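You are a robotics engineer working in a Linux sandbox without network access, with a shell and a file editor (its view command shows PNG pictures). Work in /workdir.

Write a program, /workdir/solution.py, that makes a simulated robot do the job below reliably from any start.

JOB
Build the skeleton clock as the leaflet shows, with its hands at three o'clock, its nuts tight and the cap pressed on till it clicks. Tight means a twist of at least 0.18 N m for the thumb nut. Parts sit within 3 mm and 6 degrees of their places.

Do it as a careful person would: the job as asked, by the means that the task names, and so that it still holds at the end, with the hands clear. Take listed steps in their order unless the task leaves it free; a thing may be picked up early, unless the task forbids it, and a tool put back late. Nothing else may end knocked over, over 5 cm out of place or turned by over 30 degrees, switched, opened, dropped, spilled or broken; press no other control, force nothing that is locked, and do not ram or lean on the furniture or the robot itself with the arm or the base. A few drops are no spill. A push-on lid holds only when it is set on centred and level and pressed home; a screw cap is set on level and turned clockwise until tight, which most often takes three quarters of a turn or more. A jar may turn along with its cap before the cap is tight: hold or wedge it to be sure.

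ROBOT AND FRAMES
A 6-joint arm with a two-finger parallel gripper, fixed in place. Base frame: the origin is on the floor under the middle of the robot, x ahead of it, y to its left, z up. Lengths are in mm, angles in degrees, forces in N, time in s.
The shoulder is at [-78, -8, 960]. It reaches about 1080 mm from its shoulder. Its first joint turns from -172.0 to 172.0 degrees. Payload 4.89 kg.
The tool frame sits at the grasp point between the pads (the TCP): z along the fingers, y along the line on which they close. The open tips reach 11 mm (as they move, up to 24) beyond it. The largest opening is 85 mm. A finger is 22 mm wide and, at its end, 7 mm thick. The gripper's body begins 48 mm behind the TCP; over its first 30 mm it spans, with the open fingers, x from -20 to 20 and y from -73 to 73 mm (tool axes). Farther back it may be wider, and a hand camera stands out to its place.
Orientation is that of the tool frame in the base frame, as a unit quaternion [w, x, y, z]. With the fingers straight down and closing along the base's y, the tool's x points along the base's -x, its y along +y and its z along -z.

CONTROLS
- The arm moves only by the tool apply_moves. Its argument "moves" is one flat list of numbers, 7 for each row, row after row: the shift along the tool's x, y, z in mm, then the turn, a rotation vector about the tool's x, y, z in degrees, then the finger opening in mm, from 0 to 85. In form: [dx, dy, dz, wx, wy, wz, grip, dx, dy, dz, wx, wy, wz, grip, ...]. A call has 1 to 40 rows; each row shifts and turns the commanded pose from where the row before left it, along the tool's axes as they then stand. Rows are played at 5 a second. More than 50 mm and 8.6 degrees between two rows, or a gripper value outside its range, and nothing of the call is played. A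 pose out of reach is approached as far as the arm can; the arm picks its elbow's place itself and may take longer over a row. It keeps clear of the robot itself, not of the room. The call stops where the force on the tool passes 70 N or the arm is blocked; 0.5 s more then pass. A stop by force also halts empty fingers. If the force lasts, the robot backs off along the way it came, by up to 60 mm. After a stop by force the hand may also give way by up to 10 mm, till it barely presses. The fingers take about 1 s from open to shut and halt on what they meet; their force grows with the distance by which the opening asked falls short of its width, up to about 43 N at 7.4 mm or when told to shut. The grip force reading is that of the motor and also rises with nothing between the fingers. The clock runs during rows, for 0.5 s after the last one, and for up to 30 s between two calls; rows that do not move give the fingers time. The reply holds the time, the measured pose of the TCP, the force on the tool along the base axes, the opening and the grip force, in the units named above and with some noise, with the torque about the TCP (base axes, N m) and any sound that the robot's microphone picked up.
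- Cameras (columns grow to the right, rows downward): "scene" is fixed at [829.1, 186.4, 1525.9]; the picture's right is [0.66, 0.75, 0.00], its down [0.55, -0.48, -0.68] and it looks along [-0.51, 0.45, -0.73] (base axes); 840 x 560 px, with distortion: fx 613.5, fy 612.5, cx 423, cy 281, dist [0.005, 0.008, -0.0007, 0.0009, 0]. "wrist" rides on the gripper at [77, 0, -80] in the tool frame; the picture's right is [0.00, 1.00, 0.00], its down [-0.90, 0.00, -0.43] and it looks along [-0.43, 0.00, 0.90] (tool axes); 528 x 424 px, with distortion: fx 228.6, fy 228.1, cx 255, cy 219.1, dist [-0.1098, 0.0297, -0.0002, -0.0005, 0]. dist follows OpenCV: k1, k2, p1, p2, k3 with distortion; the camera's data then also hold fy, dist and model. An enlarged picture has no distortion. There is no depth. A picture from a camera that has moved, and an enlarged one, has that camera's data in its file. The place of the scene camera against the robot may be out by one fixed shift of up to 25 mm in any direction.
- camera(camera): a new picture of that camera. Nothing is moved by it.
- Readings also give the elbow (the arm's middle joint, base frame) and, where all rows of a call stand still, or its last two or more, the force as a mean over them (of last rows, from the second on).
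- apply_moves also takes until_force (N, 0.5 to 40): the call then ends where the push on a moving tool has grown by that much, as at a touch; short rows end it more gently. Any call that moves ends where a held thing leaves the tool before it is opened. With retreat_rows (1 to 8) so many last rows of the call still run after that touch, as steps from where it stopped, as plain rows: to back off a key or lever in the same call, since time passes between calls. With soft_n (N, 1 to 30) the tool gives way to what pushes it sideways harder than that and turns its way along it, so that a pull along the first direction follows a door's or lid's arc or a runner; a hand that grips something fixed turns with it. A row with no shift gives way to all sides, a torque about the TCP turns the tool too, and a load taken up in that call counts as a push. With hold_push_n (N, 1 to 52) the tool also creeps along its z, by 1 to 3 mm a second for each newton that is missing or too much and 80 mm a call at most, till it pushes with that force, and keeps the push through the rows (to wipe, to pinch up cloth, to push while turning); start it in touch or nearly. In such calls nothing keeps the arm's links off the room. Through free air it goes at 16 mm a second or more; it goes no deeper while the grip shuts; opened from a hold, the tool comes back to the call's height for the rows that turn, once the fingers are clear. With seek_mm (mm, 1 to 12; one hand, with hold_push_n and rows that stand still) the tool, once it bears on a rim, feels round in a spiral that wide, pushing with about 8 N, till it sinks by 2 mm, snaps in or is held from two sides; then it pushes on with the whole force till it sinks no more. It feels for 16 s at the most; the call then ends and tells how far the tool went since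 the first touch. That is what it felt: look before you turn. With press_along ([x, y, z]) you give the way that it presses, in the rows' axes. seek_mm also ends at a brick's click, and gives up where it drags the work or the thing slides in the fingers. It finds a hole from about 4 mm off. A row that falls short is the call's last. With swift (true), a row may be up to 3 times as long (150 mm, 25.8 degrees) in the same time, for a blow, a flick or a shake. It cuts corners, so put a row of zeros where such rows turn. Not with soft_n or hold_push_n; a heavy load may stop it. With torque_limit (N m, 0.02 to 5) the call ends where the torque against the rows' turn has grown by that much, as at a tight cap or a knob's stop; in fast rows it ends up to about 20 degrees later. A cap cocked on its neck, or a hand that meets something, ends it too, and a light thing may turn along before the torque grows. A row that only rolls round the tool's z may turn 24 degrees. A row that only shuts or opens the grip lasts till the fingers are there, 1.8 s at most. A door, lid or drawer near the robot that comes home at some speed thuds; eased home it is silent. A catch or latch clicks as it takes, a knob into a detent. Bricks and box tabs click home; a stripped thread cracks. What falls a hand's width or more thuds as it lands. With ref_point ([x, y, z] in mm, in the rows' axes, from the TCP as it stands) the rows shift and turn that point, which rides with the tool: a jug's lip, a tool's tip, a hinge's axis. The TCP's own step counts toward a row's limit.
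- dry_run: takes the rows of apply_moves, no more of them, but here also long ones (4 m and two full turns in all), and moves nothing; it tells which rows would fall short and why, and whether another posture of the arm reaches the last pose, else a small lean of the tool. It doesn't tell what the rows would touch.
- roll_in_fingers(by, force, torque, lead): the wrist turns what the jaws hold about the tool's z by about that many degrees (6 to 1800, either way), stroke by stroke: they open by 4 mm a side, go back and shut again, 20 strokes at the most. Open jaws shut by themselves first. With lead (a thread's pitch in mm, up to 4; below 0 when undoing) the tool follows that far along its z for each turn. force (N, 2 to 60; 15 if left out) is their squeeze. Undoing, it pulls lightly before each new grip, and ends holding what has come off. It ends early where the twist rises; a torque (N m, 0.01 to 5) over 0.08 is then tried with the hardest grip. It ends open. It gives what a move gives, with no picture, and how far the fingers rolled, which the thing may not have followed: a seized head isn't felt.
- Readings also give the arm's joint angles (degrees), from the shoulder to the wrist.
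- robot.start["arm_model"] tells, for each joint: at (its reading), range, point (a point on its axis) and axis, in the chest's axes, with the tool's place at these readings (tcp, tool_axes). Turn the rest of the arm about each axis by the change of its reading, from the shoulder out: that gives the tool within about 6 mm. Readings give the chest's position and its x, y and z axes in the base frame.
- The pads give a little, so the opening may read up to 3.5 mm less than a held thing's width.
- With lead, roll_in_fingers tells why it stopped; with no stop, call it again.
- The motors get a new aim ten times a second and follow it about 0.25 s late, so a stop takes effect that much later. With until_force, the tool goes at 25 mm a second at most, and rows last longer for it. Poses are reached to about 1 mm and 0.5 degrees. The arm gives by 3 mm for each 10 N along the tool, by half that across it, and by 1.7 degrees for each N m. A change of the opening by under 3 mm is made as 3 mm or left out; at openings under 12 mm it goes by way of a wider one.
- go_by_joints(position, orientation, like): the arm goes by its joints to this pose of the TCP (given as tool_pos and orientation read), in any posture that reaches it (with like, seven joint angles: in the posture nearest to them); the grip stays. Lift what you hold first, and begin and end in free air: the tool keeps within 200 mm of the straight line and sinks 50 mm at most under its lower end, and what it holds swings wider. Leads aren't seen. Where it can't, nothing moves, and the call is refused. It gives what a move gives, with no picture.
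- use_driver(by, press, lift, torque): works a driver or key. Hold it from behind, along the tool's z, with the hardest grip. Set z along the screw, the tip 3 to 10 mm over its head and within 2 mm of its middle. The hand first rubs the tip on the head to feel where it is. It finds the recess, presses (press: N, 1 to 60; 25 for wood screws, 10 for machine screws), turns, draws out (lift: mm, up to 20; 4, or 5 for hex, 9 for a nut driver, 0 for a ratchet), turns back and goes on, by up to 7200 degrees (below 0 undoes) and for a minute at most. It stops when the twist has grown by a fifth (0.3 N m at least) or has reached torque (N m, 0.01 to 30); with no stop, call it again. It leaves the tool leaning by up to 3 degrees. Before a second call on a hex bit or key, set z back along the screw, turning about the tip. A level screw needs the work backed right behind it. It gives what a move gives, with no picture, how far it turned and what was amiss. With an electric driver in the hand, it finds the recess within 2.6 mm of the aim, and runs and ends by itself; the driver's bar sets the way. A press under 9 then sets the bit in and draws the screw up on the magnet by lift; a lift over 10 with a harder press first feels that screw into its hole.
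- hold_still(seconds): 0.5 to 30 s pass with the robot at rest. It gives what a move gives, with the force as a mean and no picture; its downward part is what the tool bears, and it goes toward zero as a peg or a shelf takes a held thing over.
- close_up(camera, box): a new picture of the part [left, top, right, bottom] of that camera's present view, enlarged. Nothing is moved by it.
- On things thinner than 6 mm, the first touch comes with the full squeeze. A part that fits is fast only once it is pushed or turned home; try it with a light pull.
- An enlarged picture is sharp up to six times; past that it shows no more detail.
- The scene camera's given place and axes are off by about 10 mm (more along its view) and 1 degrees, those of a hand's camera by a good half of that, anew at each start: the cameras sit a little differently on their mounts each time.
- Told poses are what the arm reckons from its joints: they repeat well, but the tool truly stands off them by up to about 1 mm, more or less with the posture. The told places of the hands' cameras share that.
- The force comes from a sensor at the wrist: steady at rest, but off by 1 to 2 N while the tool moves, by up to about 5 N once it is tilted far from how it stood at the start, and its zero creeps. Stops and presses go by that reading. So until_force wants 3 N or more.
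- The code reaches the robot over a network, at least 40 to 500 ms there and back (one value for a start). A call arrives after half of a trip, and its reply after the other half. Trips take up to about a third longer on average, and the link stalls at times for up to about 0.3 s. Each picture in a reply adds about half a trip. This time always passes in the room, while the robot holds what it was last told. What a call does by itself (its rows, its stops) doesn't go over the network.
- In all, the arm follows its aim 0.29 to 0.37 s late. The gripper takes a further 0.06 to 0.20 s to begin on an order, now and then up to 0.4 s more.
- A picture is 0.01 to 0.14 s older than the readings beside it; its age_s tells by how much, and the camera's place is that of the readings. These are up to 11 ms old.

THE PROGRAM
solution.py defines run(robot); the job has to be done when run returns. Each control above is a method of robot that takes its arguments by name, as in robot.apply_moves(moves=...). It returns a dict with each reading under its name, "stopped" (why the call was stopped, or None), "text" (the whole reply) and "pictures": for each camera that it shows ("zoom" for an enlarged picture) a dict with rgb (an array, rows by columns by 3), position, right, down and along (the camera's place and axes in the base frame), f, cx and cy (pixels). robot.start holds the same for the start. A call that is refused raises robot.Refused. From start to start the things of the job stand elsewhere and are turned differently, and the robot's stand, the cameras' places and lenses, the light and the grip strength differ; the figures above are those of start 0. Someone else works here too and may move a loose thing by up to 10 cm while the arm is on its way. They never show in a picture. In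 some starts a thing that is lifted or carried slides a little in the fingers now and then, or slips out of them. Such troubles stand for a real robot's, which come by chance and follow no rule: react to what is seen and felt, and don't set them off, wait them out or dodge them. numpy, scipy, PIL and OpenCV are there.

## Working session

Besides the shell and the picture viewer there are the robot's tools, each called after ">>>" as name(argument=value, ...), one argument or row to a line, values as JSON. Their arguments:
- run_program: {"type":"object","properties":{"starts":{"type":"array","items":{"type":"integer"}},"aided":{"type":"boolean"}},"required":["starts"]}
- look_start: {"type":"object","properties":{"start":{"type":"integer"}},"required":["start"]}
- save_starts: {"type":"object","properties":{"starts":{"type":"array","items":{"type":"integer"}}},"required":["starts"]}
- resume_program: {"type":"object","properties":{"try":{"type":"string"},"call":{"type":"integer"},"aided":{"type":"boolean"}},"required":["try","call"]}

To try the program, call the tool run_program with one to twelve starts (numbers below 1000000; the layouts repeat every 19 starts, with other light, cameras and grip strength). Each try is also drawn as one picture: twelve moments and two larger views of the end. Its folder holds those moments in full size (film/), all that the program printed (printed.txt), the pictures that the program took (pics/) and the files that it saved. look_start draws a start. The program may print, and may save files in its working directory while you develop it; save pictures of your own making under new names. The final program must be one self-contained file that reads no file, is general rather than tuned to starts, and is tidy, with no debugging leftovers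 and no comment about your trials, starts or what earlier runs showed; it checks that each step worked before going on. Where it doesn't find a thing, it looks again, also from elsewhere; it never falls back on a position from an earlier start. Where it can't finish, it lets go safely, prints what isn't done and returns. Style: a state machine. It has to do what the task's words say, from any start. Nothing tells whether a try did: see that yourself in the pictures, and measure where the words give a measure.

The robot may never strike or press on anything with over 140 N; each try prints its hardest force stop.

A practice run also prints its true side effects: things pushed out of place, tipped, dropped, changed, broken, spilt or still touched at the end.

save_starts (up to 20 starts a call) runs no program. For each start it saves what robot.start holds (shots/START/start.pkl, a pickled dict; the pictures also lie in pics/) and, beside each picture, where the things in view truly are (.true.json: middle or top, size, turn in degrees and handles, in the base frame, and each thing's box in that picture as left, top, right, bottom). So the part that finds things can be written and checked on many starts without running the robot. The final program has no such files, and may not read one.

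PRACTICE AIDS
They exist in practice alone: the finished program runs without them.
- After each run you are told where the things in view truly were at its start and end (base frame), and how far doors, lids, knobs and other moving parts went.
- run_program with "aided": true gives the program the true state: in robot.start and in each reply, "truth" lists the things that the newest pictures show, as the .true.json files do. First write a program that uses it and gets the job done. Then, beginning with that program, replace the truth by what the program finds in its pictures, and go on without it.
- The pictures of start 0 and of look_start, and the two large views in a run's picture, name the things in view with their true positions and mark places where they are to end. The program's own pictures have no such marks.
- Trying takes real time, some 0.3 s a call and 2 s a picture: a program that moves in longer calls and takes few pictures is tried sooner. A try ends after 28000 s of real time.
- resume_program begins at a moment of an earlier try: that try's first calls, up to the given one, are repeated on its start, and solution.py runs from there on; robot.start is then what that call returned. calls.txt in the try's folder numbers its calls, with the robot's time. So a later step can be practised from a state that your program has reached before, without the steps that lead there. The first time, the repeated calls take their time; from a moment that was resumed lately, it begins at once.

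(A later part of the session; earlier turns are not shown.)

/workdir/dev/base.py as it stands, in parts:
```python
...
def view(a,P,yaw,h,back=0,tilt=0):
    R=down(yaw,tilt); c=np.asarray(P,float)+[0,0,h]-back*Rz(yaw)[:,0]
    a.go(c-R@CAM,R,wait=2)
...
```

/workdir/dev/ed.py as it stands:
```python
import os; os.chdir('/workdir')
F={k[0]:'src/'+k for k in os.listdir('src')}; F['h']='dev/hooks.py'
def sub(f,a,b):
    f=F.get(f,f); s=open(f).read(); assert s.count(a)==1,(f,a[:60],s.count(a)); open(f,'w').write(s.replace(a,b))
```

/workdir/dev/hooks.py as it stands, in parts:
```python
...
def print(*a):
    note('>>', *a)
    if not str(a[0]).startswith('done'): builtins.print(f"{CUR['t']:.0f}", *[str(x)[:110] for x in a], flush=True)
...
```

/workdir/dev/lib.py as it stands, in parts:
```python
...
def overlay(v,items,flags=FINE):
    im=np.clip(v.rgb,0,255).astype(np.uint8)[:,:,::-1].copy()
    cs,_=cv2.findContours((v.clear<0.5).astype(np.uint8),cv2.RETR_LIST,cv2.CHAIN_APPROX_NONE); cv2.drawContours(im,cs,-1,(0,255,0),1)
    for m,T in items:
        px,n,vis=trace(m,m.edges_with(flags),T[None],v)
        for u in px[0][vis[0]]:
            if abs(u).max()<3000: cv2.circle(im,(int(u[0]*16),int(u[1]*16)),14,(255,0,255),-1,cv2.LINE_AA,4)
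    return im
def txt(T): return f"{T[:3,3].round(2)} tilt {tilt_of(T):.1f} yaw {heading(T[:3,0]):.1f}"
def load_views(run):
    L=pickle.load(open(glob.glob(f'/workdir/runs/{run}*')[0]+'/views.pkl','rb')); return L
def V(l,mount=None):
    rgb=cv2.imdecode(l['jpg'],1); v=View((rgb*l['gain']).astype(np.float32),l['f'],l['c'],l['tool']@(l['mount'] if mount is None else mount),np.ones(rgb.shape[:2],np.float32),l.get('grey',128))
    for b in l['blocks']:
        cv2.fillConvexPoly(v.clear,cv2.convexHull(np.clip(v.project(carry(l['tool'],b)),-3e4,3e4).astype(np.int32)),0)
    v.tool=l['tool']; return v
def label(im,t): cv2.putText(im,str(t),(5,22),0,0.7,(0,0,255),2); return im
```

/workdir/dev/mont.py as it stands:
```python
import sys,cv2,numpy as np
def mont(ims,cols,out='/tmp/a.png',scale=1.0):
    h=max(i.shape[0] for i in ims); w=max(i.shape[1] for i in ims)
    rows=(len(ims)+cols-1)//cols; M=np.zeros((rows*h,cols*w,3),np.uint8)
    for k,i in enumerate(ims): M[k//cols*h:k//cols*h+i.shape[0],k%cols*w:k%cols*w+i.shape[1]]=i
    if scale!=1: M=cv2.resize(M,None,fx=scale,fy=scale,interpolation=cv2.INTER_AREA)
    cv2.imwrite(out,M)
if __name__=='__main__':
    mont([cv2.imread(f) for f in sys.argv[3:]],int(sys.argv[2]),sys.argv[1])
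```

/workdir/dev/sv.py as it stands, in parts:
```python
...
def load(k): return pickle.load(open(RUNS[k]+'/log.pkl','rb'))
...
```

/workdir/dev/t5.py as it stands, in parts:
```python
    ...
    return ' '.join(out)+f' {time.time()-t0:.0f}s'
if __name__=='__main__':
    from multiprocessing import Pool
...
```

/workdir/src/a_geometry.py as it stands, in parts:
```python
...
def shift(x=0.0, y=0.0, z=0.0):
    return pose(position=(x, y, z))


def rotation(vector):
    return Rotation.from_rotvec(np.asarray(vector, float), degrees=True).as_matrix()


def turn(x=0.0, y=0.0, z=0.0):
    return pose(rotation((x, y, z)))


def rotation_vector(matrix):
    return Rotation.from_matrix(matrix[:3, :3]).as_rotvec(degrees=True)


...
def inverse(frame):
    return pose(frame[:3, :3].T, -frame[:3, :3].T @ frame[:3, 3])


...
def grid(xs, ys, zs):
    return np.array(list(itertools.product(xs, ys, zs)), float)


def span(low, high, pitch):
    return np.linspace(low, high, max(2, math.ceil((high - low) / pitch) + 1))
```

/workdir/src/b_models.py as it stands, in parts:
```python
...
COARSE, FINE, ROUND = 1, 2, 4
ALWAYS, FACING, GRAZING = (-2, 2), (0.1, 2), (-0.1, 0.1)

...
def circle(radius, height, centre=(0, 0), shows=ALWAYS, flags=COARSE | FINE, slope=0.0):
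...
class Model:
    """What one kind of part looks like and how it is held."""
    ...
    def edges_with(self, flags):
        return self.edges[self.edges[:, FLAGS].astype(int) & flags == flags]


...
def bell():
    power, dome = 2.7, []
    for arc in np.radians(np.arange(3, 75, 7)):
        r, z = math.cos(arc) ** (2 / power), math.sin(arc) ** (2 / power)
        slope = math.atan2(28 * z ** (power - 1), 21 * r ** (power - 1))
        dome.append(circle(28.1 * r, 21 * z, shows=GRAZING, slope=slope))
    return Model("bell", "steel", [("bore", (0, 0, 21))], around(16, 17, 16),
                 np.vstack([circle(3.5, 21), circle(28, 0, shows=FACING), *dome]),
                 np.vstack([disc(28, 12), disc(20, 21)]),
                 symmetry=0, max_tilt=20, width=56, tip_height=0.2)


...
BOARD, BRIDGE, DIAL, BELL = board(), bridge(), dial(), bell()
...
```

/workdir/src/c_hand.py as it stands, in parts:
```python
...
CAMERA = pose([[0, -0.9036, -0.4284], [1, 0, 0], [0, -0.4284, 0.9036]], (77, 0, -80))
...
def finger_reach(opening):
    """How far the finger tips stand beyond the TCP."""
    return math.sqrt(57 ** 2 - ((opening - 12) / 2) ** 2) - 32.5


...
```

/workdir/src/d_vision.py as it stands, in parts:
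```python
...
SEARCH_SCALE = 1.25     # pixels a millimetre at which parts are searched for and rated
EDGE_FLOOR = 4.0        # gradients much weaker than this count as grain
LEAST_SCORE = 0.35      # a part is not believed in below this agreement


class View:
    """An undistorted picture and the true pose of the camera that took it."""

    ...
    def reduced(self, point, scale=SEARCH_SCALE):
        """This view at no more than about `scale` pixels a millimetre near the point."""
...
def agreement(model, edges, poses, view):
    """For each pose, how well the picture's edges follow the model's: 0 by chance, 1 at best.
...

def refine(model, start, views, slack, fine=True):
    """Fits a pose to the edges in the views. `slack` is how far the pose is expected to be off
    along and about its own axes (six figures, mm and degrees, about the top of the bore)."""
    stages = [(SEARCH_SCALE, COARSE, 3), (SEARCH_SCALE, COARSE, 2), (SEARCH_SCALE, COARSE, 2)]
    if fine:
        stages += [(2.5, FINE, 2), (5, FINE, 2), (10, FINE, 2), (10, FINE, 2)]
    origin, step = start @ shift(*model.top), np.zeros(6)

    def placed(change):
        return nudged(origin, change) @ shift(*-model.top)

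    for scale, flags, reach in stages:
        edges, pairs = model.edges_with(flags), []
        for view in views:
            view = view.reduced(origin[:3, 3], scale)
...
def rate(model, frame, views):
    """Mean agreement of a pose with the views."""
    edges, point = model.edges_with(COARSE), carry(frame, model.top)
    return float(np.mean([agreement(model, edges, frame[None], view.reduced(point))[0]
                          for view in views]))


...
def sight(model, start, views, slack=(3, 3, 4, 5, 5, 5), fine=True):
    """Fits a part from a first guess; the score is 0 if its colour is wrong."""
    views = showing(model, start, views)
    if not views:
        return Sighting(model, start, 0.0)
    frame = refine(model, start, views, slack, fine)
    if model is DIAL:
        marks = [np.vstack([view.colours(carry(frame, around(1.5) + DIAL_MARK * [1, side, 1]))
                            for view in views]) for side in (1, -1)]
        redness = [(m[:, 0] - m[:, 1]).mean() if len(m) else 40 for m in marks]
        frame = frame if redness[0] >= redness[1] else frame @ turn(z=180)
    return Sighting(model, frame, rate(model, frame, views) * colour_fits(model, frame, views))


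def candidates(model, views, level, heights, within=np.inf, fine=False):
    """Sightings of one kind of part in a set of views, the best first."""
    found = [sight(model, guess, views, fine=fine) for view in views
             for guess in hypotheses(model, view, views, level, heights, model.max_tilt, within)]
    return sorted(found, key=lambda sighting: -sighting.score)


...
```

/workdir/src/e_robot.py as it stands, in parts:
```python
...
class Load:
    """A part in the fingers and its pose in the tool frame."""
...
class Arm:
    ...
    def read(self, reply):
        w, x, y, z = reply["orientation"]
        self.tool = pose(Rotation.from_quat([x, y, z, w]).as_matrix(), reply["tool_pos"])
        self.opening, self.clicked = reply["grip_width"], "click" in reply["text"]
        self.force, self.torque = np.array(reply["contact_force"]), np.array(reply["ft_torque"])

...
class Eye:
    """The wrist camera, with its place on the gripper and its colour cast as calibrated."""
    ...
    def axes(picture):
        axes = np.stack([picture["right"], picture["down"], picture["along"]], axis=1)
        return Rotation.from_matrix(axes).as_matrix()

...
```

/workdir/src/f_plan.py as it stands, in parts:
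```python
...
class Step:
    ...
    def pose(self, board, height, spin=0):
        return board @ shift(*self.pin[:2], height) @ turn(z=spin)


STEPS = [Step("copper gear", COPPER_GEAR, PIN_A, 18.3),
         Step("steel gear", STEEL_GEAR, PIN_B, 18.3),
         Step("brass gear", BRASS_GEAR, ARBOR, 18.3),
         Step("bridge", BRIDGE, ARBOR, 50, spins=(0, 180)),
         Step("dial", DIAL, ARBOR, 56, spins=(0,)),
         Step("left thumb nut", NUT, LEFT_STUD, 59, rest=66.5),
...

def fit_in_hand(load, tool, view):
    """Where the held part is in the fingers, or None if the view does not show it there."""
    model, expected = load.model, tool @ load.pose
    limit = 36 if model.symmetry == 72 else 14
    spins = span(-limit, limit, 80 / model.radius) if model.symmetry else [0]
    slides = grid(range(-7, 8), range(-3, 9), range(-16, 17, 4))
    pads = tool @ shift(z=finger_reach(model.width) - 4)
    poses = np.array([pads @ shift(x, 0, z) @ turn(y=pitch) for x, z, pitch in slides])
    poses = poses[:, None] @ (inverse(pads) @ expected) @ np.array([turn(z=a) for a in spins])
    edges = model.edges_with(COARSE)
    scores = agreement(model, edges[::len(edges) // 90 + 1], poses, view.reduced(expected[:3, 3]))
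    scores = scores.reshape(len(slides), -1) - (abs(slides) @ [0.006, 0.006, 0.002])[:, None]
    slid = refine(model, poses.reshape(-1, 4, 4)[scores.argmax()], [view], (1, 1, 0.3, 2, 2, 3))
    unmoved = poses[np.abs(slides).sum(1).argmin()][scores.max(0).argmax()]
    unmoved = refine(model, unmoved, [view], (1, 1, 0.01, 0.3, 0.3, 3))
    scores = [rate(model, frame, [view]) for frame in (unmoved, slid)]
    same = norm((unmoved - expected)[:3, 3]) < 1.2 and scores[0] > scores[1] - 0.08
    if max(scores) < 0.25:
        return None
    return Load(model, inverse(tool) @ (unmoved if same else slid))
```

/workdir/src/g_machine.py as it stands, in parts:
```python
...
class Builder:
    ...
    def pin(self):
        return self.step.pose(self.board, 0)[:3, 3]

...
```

View /workdir/runs/020_start7/film.png

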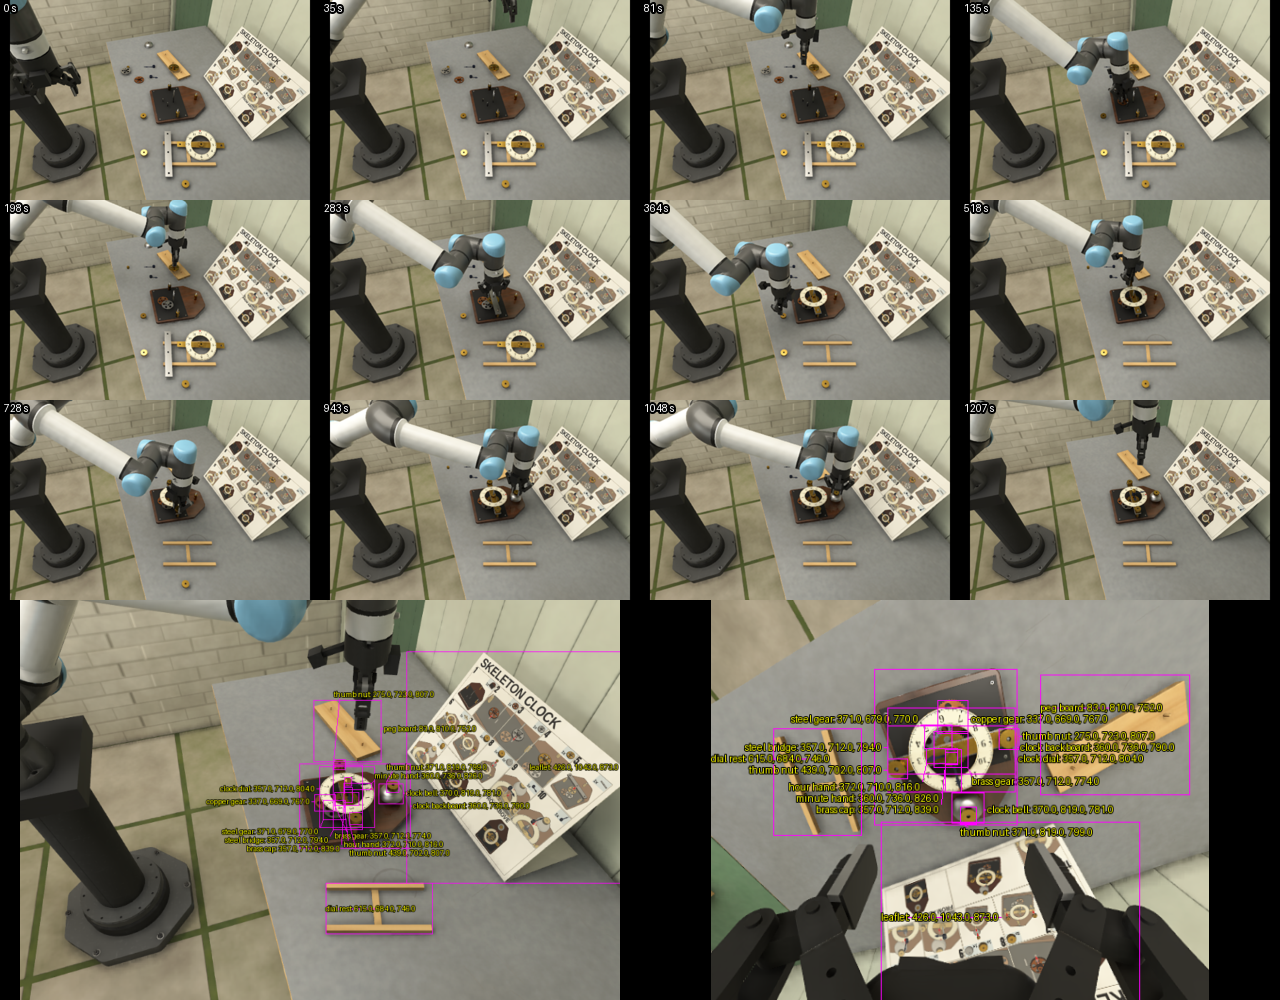

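```bash
cd /workdir/dev; cat > u5.py <<'E'
from lib import *
import re
run=sys.argv[1]; L=load_views(run); M={m.name:m for m in {s.model for s in STEPS}}; ims=[]
for i in map(int,sys.argv[2:]):
    l=L[i]; v=V(l); it=[]
    if l.get('after') is not None: it=[(M[l['model']],l['tool']@l['after'])]
    if l.get('found') is not None: it=[(M[l['model']],l['found'])]
    ims.append(label(overlay(v,it),i))
mont(ims,4 if len(ims)>6 else 3,scale=0.7 if len(ims)>6 else 0.8)
E
python3 u5.py 020_start7 111 112 114 147 132 133 140 141 148 149 151 131; grep -A14 "553.* GRASP" ../runs/020_start7/notes.txt | cut -c1-140 | grep -v "board n"; grep -B12 "553.* GRASP" ../runs/020_start7/notes.txt | cut -c1-140 | grep locate
```

```text
  553.3 grasp    >> GRASP: the thumb nut is no longer where it lay
  553.3 recover  -- right thumb nut pic 83
  553.3 verify   -- right thumb nut pic 83
  560.9 verify     on pin None
  560.9 survey   -- right thumb nut pic 86
  601.0 survey      thumb nut [631.18 512.74 739.74] tilt 5.1 yaw -0.1 0.77
  601.0 survey      cap [ 33.65 564.59 739.65] tilt 0.5 yaw 0.0 0.76
  601.0 survey      hour hand [141.99 665.15 739.84] tilt 1.1 yaw -24.2 0.75
  601.0 survey      minute hand [ 66.48 703.85 739.7 ] tilt 1.4 yaw 162.4 0.74
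  601.0 survey      bell [-139.45  731.56  739.59] tilt 1.7 yaw 0.0 0.68
  601.0 survey      thumb nut [721.95 627.32 745.  ] tilt 9.5 yaw -0.4 0.67
  601.0 locate   -- right thumb nut pic 99
  618.3 locate      thumb nut [630.08 512.64 740.63] tilt 0.0 yaw -0.0 0.88 lean 0 posture [657.  -4.] spot None
  618.3 grasp    -- right thumb nut pic 101
  540.1 locate   -- right thumb nut pic 80
  547.5 locate      thumb nut [561.28 517.91 740.63] tilt 0.0 yaw 0.0 0.86 lean 0 posture [610.  -1.] spot None
```

View /tmp/a.png

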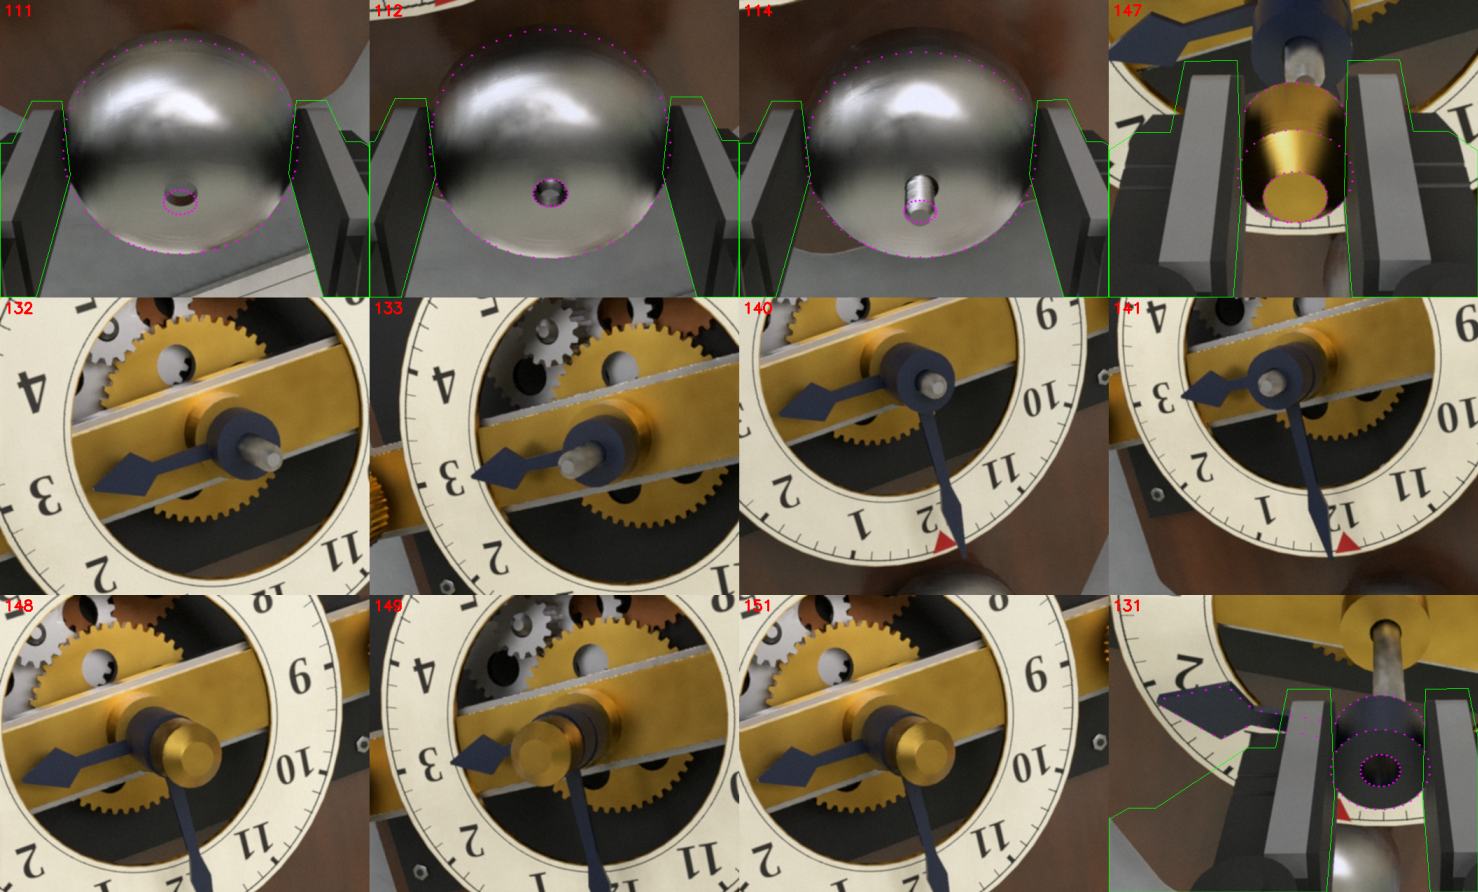

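```bash
cd /workdir/dev; cat > u6.py <<'E'
from lib import *
import re
def notes(run): return open(glob.glob(f'/workdir/runs/{run}*')[0]+'/notes.txt').read().split('\n')
def vec(s): return [float(x) for x in s.split()]
def board_of(N):
    m=re.search(r'board \[(.*?)\] tilt 0.0 yaw (\S+)',[l for l in N if 'mount' in l][0]); return pose(rotation((0,0,float(m[2]))),vec(m[1]))
M={m.name:m for m in {s.model for s in STEPS}}
if __name__=='__main__':
  for run in sys.argv[1:]:
    L=load_views(run); N=notes(run); B=board_of(N); print(run,txt(B),[l[:70] for l in N if 'mount' in l]); out=[]
    for i,l in enumerate(N):
        m=re.search(r'locate   +(\D+) \[(.*?)\] tilt 0.0 yaw (\S+)',l)
        if m:
            pic=int([x for x in N[i:] if 'grasp    --' in x][0].split()[-1]); vs=[V(L[pic-2]),V(L[pic-1])]
            s=sight(M[m[1]],pose(rotation((0,0,float(m[3]))),vec(m[2])),vs); out.append(f'{m[1][:5]} {s.pose[2,3]:.1f}')
    print(out); out=[]
    ver={}
    for i,l in enumerate(L):
        if l['state']=='verify': ver.setdefault(l['step'],[]).append(i)
    for k,prev in ((3,2),(4,3),(9,4),(10,9),(11,10),(8,7),(5,4),(1,0)):
        st=STEPS[k]; vs=[V(L[i]) for i in ver[prev][:2]]
        f=[sight(st.model,st.pose(B,st.seat,(st.spins or (0,))[0]),vs,(1,1,2,1,1,3))]; g=candidates(st.model,vs,st.pose(B,st.seat),span(0,st.pin[2]-st.seat,2),within=15,fine=True)
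        out.append(f'{st.name[:6]} {f[0].score:.2f}/{max([x.score for x in g]+[0]):.2f}')
    print('absent',out)
E
OMP_NUM_THREADS=1 python3 u6.py 020_start7 020_start1; grep "on pin\|heard\|tighten     z\|insert      z" ../runs/020_start1/notes.txt | cut -c1-125 | awk '/tighten/{printf "%s ",$(NF-2); next}{print}'
```

```text
020_start7 [356.87 712.93 740.63] tilt 0.0 yaw -7.0 ['   93.0 calibrat mount [ 77.27   0.62 -83.9 ] [-0.5   0.07  0.24] boar', '  518.4 run_down    z 87.5 F [ 0.2 -1.1  0. ] Tz -0.13 w 24.4  stopped', '  787.2 run_down    z 87.6 F [ 0.6 -0.8 -0.3] Tz -0.15 w 24.4  stopped', ' 1031.4 run_down    z 80.6 F [-0.6 -1.8 -0.8] Tz -0.17 w 24.4  stopped']
['coppe 739.9', 'steel 739.9', 'thumb 740.3', 'thumb 740.3', 'thumb 740.6', 'bell 739.7', 'thumb 739.8', 'hour  739.8', 'minut 740.6', 'cap 740.3']
absent ['bridge 0.00/0.00', 'dial 0.00/0.00', 'hour h 0.00/0.00', 'minute 0.00/0.00', 'cap 0.00/0.16', "bell's 0.00/0.00", 'left t 0.31/0.14', 'steel  0.02/0.12']
020_start1 [725.5  346.66 740.21] tilt 0.0 yaw -37.2 ['  105.0 calibrat mount [ 64.04  -0.98 -65.46] [0.28 0.04 0.23] board [', '  522.0 run_down    z 88.1 F [-0.3  0.9 -0.1] Tz -0.11 w 24.8  stopped', '  726.4 run_down    z 87.4 F [-0.3 -0.5  0.8] Tz -0.14 w 24.4  stopped', '  977.6 run_down    z 80.1 F [0.9 0.5 0.1] Tz -0.19 w 24.4  stopped in']
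['coppe 740.2', 'steel 754.1', 'thumb 739.7', 'thumb 739.8', 'bell 739.3', 'thumb 739.7', 'hour  739.8', 'minut 740.5', 'cap 739.9']
absent ['bridge 0.00/0.00', 'dial 0.00/0.00', 'hour h 0.00/0.00', 'minute 0.13/0.00', 'cap 0.00/0.18', "bell's -0.00/0.00", 'left t 0.24/0.15', 'steel  0.02/0.12']
  151.6 insert      z 50.5 F [-0.3 -0.1  1.1] Tz -0.01 w 14.4 part [-0.32  0.55 18.9 ] tilt 0.2 yaw 96.0 stopped in row 13: t
  161.6 verify     on pin [ 0.12  0.45 18.68] tilt 0.2 yaw 96.0 0.71
  193.4 insert      z 55.6 F [-0.1  0.6  1.5] Tz 0.01 w 14.4 part [-0.01 -0.23 19.05] tilt 0.0 yaw 131.7 stopped in row 16: t
  203.1 verify     on pin [-0.13  0.27 18.69] tilt 0.2 yaw 131.7 0.67
  242.0 insert      z 69.9 F [ 1.   0.3 -0.2] Tz 0.01 w 14.4 part [-0.08 -0.16 23.05] tilt 0.4 yaw 42.2  
  243.6 insert      z 65.8 F [-0.1 -0.1  6. ] Tz 0.04 w 14.4 part [-0.08 -0.02 18.96] tilt 0.5 yaw 42.2  
  253.4 verify     on pin [-0.33  0.25 18.83] tilt 0.3 yaw 41.9 0.58
  291.5 insert      z 71.4 F [1.7 0.4 5.6] Tz -0.01 w 26.0 part [-0.19  0.35 50.59] tilt 0.2 yaw -180.0  
  300.5 verify     on pin [-1.29  0.95 50.91] tilt 0.3 yaw 0.1 0.53
  334.8 insert      z 85.8 F [-1.  -0.4  4.6] Tz 0.01 w 18.5 part [-0.64 -0.22 56.3 ] tilt 0.3 yaw -0.1  
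  344.7 verify     on pin [-0.43 -0.08 56.41] tilt 0.2 yaw -0.1 0.63
  376.3 insert      z 94.4 F [0.1 0.1 0.4] Tz 0.0 w 25.2 part [-0.29 -0.05 65.99] tilt 0.2 yaw 107.9 stopped in row 5: the fo
0.02 0.15 0.18 0.17 0.21 0.33 0.32 0.25   548.7 verify     on pin [-0.04 -0.36 60.22] tilt 0.5 yaw 108.0 0.61
  577.8 insert      z 95.0 F [-0.8 -0.3  4.8] Tz 0.0 w 25.2 part [ 0.33  0.24 65.8 ] tilt 0.2 yaw 96.2  
-0.02 0.14 0.14 0.22 0.26 0.31 0.35   751.6 verify     on pin [-0.36  0.7  59.86] tilt 1.3 yaw 96.2 0.60
  787.6 insert      z 50.9 F [-0.5 -0.2  6.1] Tz 0.01 w 55.6 part [ 0.64  0.77 31.22] tilt 0.4 yaw 12.6  
  796.3 verify     on pin [ 0.32  0.34 31.19] tilt 0.3 yaw 12.7 0.54
  829.1 insert      z 87.1 F [-0.5 -0.2  2.6] Tz 0.01 w 25.2 part [-0.3  -0.02 58.  ] tilt 0.2 yaw 108.4  
0.02 0.25 0.27 0.24   999.5 verify     on pin [-0.3   0.08 52.02] tilt 0.9 yaw 108.5 0.65
 1031.5 insert      z 97.2 F [-0.9 -0.5  6.1] Tz 0.03 w 15.6 part [-0.04 -0.13 71.  ] tilt 0.2 yaw -90.0  
 1039.9 verify     on pin [ 0.14  0.18 70.69] tilt 0.3 yaw -91.0 0.50
 1073.5 insert      z 108.3 F [-0.3  0.8  1.1] Tz 0.02 w 15.6 part [ 0.05 -0.08 80.8 ] tilt 0.1 yaw -0.3 stopped in row 13: t
 1082.6 verify     on pin [ 0.17  0.15 80.56] tilt 0.0 yaw 0.1 0.46
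 1111.0 insert      z 119.0 F [-0.6  0.1  4.9] Tz 0.01 w 14.8 part [ 0.28  0.37 93.1 ] tilt 0.1 yaw 72.5  
 1119.6 verify     on pin [ 0.43  0.35 92.62] tilt 0.2 yaw 72.6 0.53
 1138.0 press       z 130.3 F [-4.2 -2.3 25.2] Tz 0.01 w 0.0   {'heard': 'snap'}
 1155.2 verify     on pin [-0.17  0.33 91.72] tilt 0.1 yaw 72.6 0.53
 1190.4 verify     on pin [-0.27  0.58 92.37] tilt 0.8 yaw -0.1 0.52
 1223.9 verify     on pin [ 0.1   0.42 91.33] tilt 0.1 yaw 72.6 0.53
```

```bash
cd /workdir/dev; python3 - <<'E'
from lib import *
for k in [0,1,2,3,4,5,6,7,8,9,10,11,12,20,21,37,38]:
    s=pickle.load(open(f'/workdir/shots/{k}/start.pkl','rb')); w,x,y,z=s['orientation']; T=pose(Rotation.from_quat([x,y,z,w]).as_matrix(),s['tool_pos']); p=s['pictures']['wrist']
    C=inverse(T)@pose(Eye.axes(p),p['position']); print(k,C[:3,3],rotation_vector(inverse(CAMERA)@C),p['f'],p['rgb'].shape,p['cx'],p['cy'])
E
grep -h "calibrat   board" ../runs/020_start1/notes.txt | tail -1; sed -n '/calibrat mount/,/locate/p' ../runs/020_start1/notes.txt | cut -c20-110 | head -16
```

```text
0 [ 75.6    0.94 -79.3 ] [-0.    0.05 -0.04] 228.6 (424, 528, 3) 255.0 219.1
1 [ 77.6  -0.7 -79.5] [-0.06 -0.04  0.07] 228.6 (424, 528, 3) 255.0 219.1
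2 [ 76.2   1.  -79.5] [-0.08  0.14 -0.07] 228.6 (424, 528, 3) 255.0 219.1
3 [ 76.7  -0.6 -79.4] [ 0.   -0.03  0.07] 228.6 (424, 528, 3) 255.0 219.1
4 [ 76.96   1.35 -79.45] [-0.17 -0.02  0.  ] 228.6 (424, 528, 3) 255.0 219.1
5 [ 78.    1.1 -79. ] [-0.13  0.05  0.04] 228.6 (424, 528, 3) 255.0 219.1
6 [ 76.64  -1.04 -79.66] [-0.12 -0.04 -0.08] 228.6 (424, 528, 3) 255.0 219.1
7 [ 76.4    0.86 -79.4 ] [-0.05 -0.09  0.01] 228.6 (424, 528, 3) 255.0 219.1
8 [ 77.54  -0.79 -79.66] [-0.04  0.08 -0.  ] 228.6 (424, 528, 3) 255.0 219.1
9 [ 75.6   -0.56 -79.3 ] [-0.2   0.03 -0.09] 228.6 (424, 528, 3) 255.0 219.1
10 [ 76.6   1.3 -79.4] [-0.08  0.07  0.04] 228.6 (424, 528, 3) 255.0 219.1
11 [ 76.4   1.  -79.3] [-0.1   0.    0.02] 228.6 (424, 528, 3) 255.0 219.1
12 [ 78.24   0.2  -79.26] [-0.2   0.04 -0.09] 228.6 (424, 528, 3) 255.0 219.1
20 [ 77.06   0.89 -79.55] [-0.25 -0.08 -0.05] 228.6 (424, 528, 3) 255.0 219.1
21 [ 77.24   1.45 -79.45] [-0.09 -0.09 -0.  ] 228.6 (424, 528, 3) 255.0 219.1
37 [ 76.04  -1.05 -79.45] [-0.12  0.1   0.01] 228.6 (424, 528, 3) 255.0 219.1
38 [ 78.24  -0.16 -79.36] [-0.03 -0.04 -0.08] 228.6 (424, 528, 3) 255.0 219.1
  105.0 calibrat   board n 41 moved [  4.46   9.78 -14.6 ] -0.07 miss 0.12 max 0.34
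unt [ 64.04  -0.98 -65.46] [0.28 0.04 0.23] board [725.5  346.66 740.21] tilt 0.0 yaw -37.2
 copper gear pic 24
 thumb nut [847.64 103.27 739.82] tilt 1.5 yaw -0.0 0.86
 thumb nut [768.23 163.14 740.29] tilt 0.6 yaw 0.0 0.83
 thumb nut [656.87 168.36 740.37] tilt 0.7 yaw -0.0 0.82
 dial [993.23 243.4  749.35] tilt 12.0 yaw -123.5 0.80
 minute hand [490.01 306.57 739.95] tilt 1.3 yaw -31.5 0.77
 hour hand [523.11 394.48 739.92] tilt 1.4 yaw -94.9 0.76
 bridge [876.79 152.67 751.61] tilt 0.5 yaw 138.9 0.75
 bell [374.25 558.46 739.56] tilt 0.3 yaw 0.0 0.73
 cap [469.5  538.33 740.1 ] tilt 0.4 yaw 0.0 0.72
 steel gear [669.94 531.72 753.68] tilt 0.2 yaw 51.6 0.69
 brass gear [629.55 638.85 743.86] tilt 35.5 yaw 44.8 0.68
 copper gear [571.06 471.89 739.98] tilt 0.2 yaw 11.5 0.58
 bridge [768.15 642.24 759.86] tilt 9.0 yaw -52.1 0.36
 copper gear pic 24
```

```bash
cd /workdir/dev; python3 - <<'E'
from ed import *
sub('b',"ALWAYS, FACING, GRAZING = (-2, 2), (0.1, 2), (-0.1, 0.1)","ALWAYS, FACING, AVERTED, GRAZING = (-2, 2), (0.1, 2), (-2, -0.2), (-0.1, 0.1)")
sub('b',"""                 np.vstack([circle(3.5, 21), circle(28, 0, shows=FACING), *dome]),""","""                 np.vstack([*hole, *hole, circle(28, 0, shows=FACING), *dome]),""")
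sub('b',"""    return Model("bell",""","""    hole = [circle(3.5, 21), circle(3.5, 18.8, shows=AVERTED)]
    return Model("bell",""")
E
cat > u7.py <<'E'
from u6 import *
ims=[]
for run in ('020_start7','020_start1'):
    L=load_views(run); first=None
    for i,l in enumerate(L):
        if l.get('model')=='bell':
            first=l['before'] if first is None else first
            v=V(l); o=fit_in_hand(Load(BELL,first),l['tool'],v); print(run,i,(o.pose-first)[:3,3],rotation_vector(o.pose@inverse(first)),'%.2f'%rate(BELL,l['tool']@o.pose,[v]),'%.2f'%rate(BELL,l['tool']@first,[v]))
            ims.append(label(overlay(v,[(BELL,l['tool']@o.pose)]),i))
mont(ims,3,scale=0.9)
E
python3 u7.py
```

```text
020_start7 111 [-1.67  0.24  2.32] [-0.09  2.08 -0.  ] 0.45 0.39
020_start7 112 [-4.97  0.01  3.95] [ 0.22  8.54 -0.02] 0.30 0.26
020_start7 113 [-5.23  0.53  4.25] [-0.14  4.37  0.  ] 0.33 0.16
020_start7 114 [-4.22  0.23  3.12] [-0.48  6.31  0.03] 0.44 0.25
020_start1 84 [-0.74  0.52  0.38] [-0.53  6.11  0.06] 0.39 0.39
```

View /tmp/a.png

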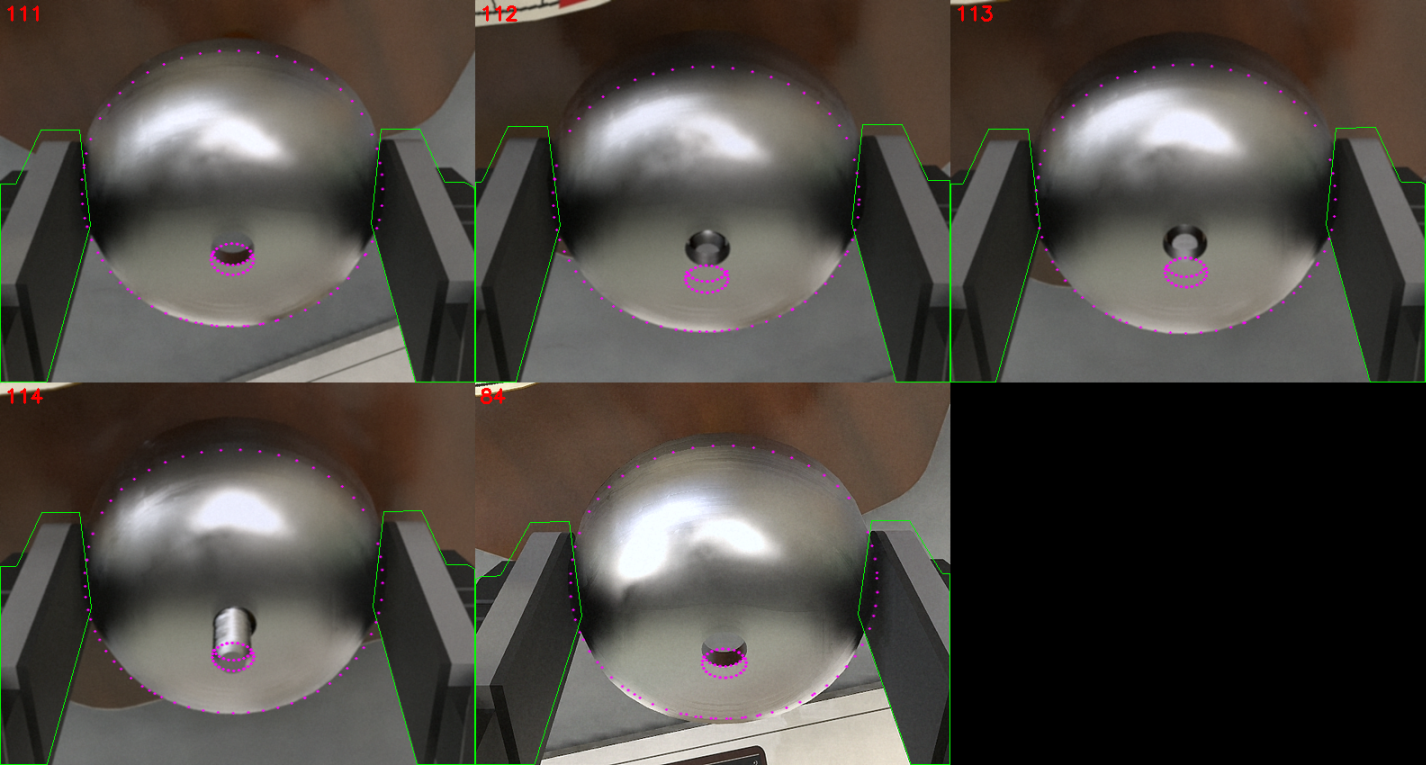

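```bash
cd /workdir/dev; python3 - <<'E'
from ed import *
s=open(F['f']).read(); i=s.index('def fit_in_hand(')
s=s[:i]+'''def fit_in_hand(load, tool, view):
    """Where the held part is in the fingers, or None if the view does not show it there.

    It may have slid between the pads and swung about them; it is believed to have done so only
    where the finest edges speak clearly for it."""
    model, expected = load.model, tool @ load.pose
    limit = 36 if model.symmetry == 72 else 14
    spins = span(-limit, limit, 80 / model.radius) if model.symmetry else [0]
    slides = grid(range(-7, 8), range(-4, 9), range(-16, 17, 4))
    pads = tool @ shift(z=finger_reach(model.width) - 4)
    poses = np.array([pads @ shift(x, 0, z) @ turn(y=pitch) for x, z, pitch in slides])
    poses = poses[:, None] @ (inverse(pads) @ expected) @ np.array([turn(z=a) for a in spins])
    edges = model.edges_with(COARSE)
    scores = agreement(model, edges[::len(edges) // 90 + 1], poses, view.reduced(expected[:3, 3]))
    scores = scores.reshape(len(slides), -1) - (abs(slides) @ [0.006, 0.006, 0.002])[:, None]
    still = np.abs(slides).sum(1).argmin()
    fits = [refine(model, poses[still, scores[still].argmax()], [view],
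                   (0.5, 0.5, 0.01, 0.3, 0.3, 3), FINE_STAGES)]
    for _ in range(8):
        slide, spin = np.unravel_index(scores.argmax(), scores.shape)
        fits.append(refine(model, poses[slide, spin], [view], (1, 1, 0.3, 2, 2, 3), FINE_STAGES))
        scores[(abs(slides - slides[slide]) <= [1, 1, 4]).all(1)] = -1
    scores = agreement(model, model.edges_with(FINE), np.array(fits),
                       view.reduced(expected[:3, 3], 3.5))
    scores[0] += 0.06
    return Load(model, inverse(tool) @ fits[scores.argmax()]) if scores.max() > 0.2 else None
'''
open(F['f'],'w').write(s)
sub('d','''def refine(model, start, views, slack, fine=True):''','''def refine(model, start, views, slack, stages=COARSE_STAGES + FINE_STAGES):''')
sub('d','''    stages = [(SEARCH_SCALE, COARSE, 3), (SEARCH_SCALE, COARSE, 2), (SEARCH_SCALE, COARSE, 2)]
    if fine:
        stages += [(2.5, FINE, 2), (5, FINE, 2), (10, FINE, 2), (10, FINE, 2)]
''','')
sub('d','''LEAST_SCORE = 0.35      # a part is not believed in below this agreement
''','''LEAST_SCORE = 0.35      # a part is not believed in below this agreement
# A fit goes through stages: the picture's scale, the edges used and their reach in pixels.
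COARSE_STAGES = [(SEARCH_SCALE, COARSE, 3), (SEARCH_SCALE, COARSE, 2), (SEARCH_SCALE, COARSE, 2)]
FINE_STAGES = [(2.5, FINE, 3), (2.5, FINE, 2), (5, FINE, 2), (10, FINE, 2), (10, FINE, 2)]
''')
sub('d',"frame = refine(model, start, views, slack, fine)","frame = refine(model, start, views, slack, COARSE_STAGES + fine * FINE_STAGES)")
E
cat > u7.py <<'E'
from u6 import *
ims=[]
def fr(m,T,v): return agreement(m,m.edges_with(FINE),T[None],v.reduced(T[:3,3],3.5))[0]
for run in sys.argv[1:]:
    L=load_views(run); first=None
    for i,l in enumerate(L):
        if 'before' in l and (run!='019' or 100<i<175):
            m=M[l['model']]; b=l['before']
            if m is BELL: first=b=b if first is None else first
            v=V(l); t0=time.time(); o=fit_in_hand(Load(m,b),l['tool'],v)
            print(run[-3:],i,m.name[:5],o and f"{(o.pose-b)[:3,3]} {rotation_vector(o.pose@inverse(b)).round(1)} {fr(m,l['tool']@o.pose,v):.2f}",'| old',(l['after']-b)[:3,3],'%.2f'%fr(m,l['tool']@l['after'],v),'%.1fs'%(time.time()-t0))
            if m is BELL and o: ims.append(label(overlay(v,[(BELL,l['tool']@o.pose)]),i))
mont(ims,3,scale=0.7)
E
OMP_NUM_THREADS=1 python3 u7.py 020_start7 020_start1
```

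```text
rt7 28 coppe [ 0.22  0.21 -0.03] [ 0.1 -0.   0. ] 0.43 | old [ 0.22  0.21 -0.03] 0.43 0.5s
rt7 36 steel [ 0.15  0.15 -0.02] [ 0.2  0.  -0.4] 0.39 | old [ 0.15  0.15 -0.02] 0.39 0.3s
rt7 44 brass [-0.03  0.14 -0.  ] [ 0.2 -0.  -0.1] 0.42 | old [-0.03  0.14 -0.  ] 0.42 0.3s
rt7 52 bridg [ 0.13  0.2  -0.  ] [0.  0.2 0.1] 0.67 | old [ 0.13  0.21 -0.  ] 0.66 0.3s
rt7 60 bridg [1.01 0.26 0.14] [ 0.1  0.2 -0.4] 0.72 | old [1.05 0.27 0.14] 0.72 0.2s
rt7 68 dial [-0.14  0.07  0.02] [ 0.   0.  -0.1] 0.71 | old [-0.14  0.07  0.02] 0.71 0.3s
rt7 76 thumb [0.39 0.3  0.  ] [-0.1 -0.1 -0. ] 0.38 | old [0.38 0.29 0.  ] 0.38 0.1s
rt7 103 thumb [-0.18  0.24  0.  ] [ 0.  -0.5  0. ] 0.36 | old [-0.18  0.25  0.  ] 0.36 0.1s
rt7 111 bell [-2.8   0.18  4.03] [ 0.  -3.3 -0. ] 0.49 | old [-1.52  0.19  2.12] 0.37 0.1s
rt7 112 bell [0.77 0.23 0.66] [ 0.1 -2.3 -0. ] 0.44 | old [-2.71  0.24  3.87] 0.44 0.1s
rt7 113 bell [0.52 0.14 0.66] [ 0.6 -5.8  0. ] 0.47 | old [-2.78  0.22  3.7 ] 0.46 0.2s
rt7 114 bell [-6.29  0.03  5.48] [-0.5  2.4 -0. ] 0.46 | old [-4.96  0.21  3.97] 0.38 0.1s
rt7 122 thumb [-0.56  0.23  0.08] [ 0.  -0.5  0. ] 0.45 | old [-0.56  0.23  0.08] 0.45 0.1s
rt7 123 thumb [-0.22  0.04  0.03] [ 0.  -0.6  0. ] 0.43 | old [-0.21  0.04  0.03] 0.43 0.1s
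rt7 131 hour  [ 0.37  0.26 -0.  ] [-0.  -0.  -0.4] 0.63 | old [ 0.38  0.26 -0.  ] 0.63 0.2s
rt7 139 minut [0.22 0.16 0.  ] [ 0.1  0.  -0.1] 0.55 | old [0.22 0.17 0.  ] 0.55 0.3s
rt7 147 cap [-0.43  0.28 -0.  ] [-0.   0.3  0. ] 0.58 | old [-0.43  0.27 -0.  ] 0.58 0.1s
rt1 28 coppe [-0.12  0.31  0.02] [-0.  -0.2 -0.1] 0.41 | old [-0.12  0.31  0.02] 0.41 0.4s
rt1 36 steel [-0.2   0.23 -0.  ] [ 0.2 -0.   0.1] 0.45 | old [-0.2   0.23 -0.  ] 0.45 0.3s
rt1 44 brass [ 0.2   0.04 -0.07] [ 2.3 -0.   4.8] 0.46 | old [ 0.2   0.04 -0.07] 0.46 0.3s
rt1 52 bridg [-0.08  0.19  0.  ] [0. 0. 0.] 0.73 | old [-0.09  0.19  0.  ] 0.73 0.2s
rt1 60 dial [-0.16  0.22  0.02] [0.1 0.2 0.6] 0.61 | old [-0.16  0.23  0.02] 0.61 0.3s
rt1 68 thumb [-0.27  0.31 -0.  ] [ 0.  -0.2  0. ] 0.42 | old [-0.27  0.31 -0.  ] 0.42 0.1s
rt1 76 thumb [-0.41  0.32 -0.  ] [ 0.  -0.5 -0. ] 0.33 | old [-0.41  0.32 -0.  ] 0.33 0.1s
rt1 84 bell [ 0.04  0.33 -0.11] [-0.1 -1.6  0. ] 0.51 | old [-0.    0.33 -0.  ] 0.46 0.1s
rt1 92 thumb [-0.17  0.3   0.  ] [-0.1 -0.4 -0. ] 0.46 | old [-0.17  0.31  0.  ] 0.46 0.1s
rt1 93 thumb [-0.11 -0.   -0.  ] [-0.1 -0.5 -0. ] 0.43 | old [-0.11 -0.   -0.  ] 0.43 0.1s
rt1 101 hour  [ 0.31  0.33 -0.  ] [-0.1 -0.  -0.6] 0.61 | old [ 0.31  0.34 -0.  ] 0.61 0.2s
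rt1 109 minut [-0.2   0.31 -0.  ] [ 0.  -0.   0.1] 0.73 | old [-0.21  0.32 -0.  ] 0.73 0.3s
rt1 117 cap [0.02 0.31 0.  ] [ 0.   0.1 -0. ] 0.63 | old [0.02 0.31 0.  ] 0.63 0.1s
```

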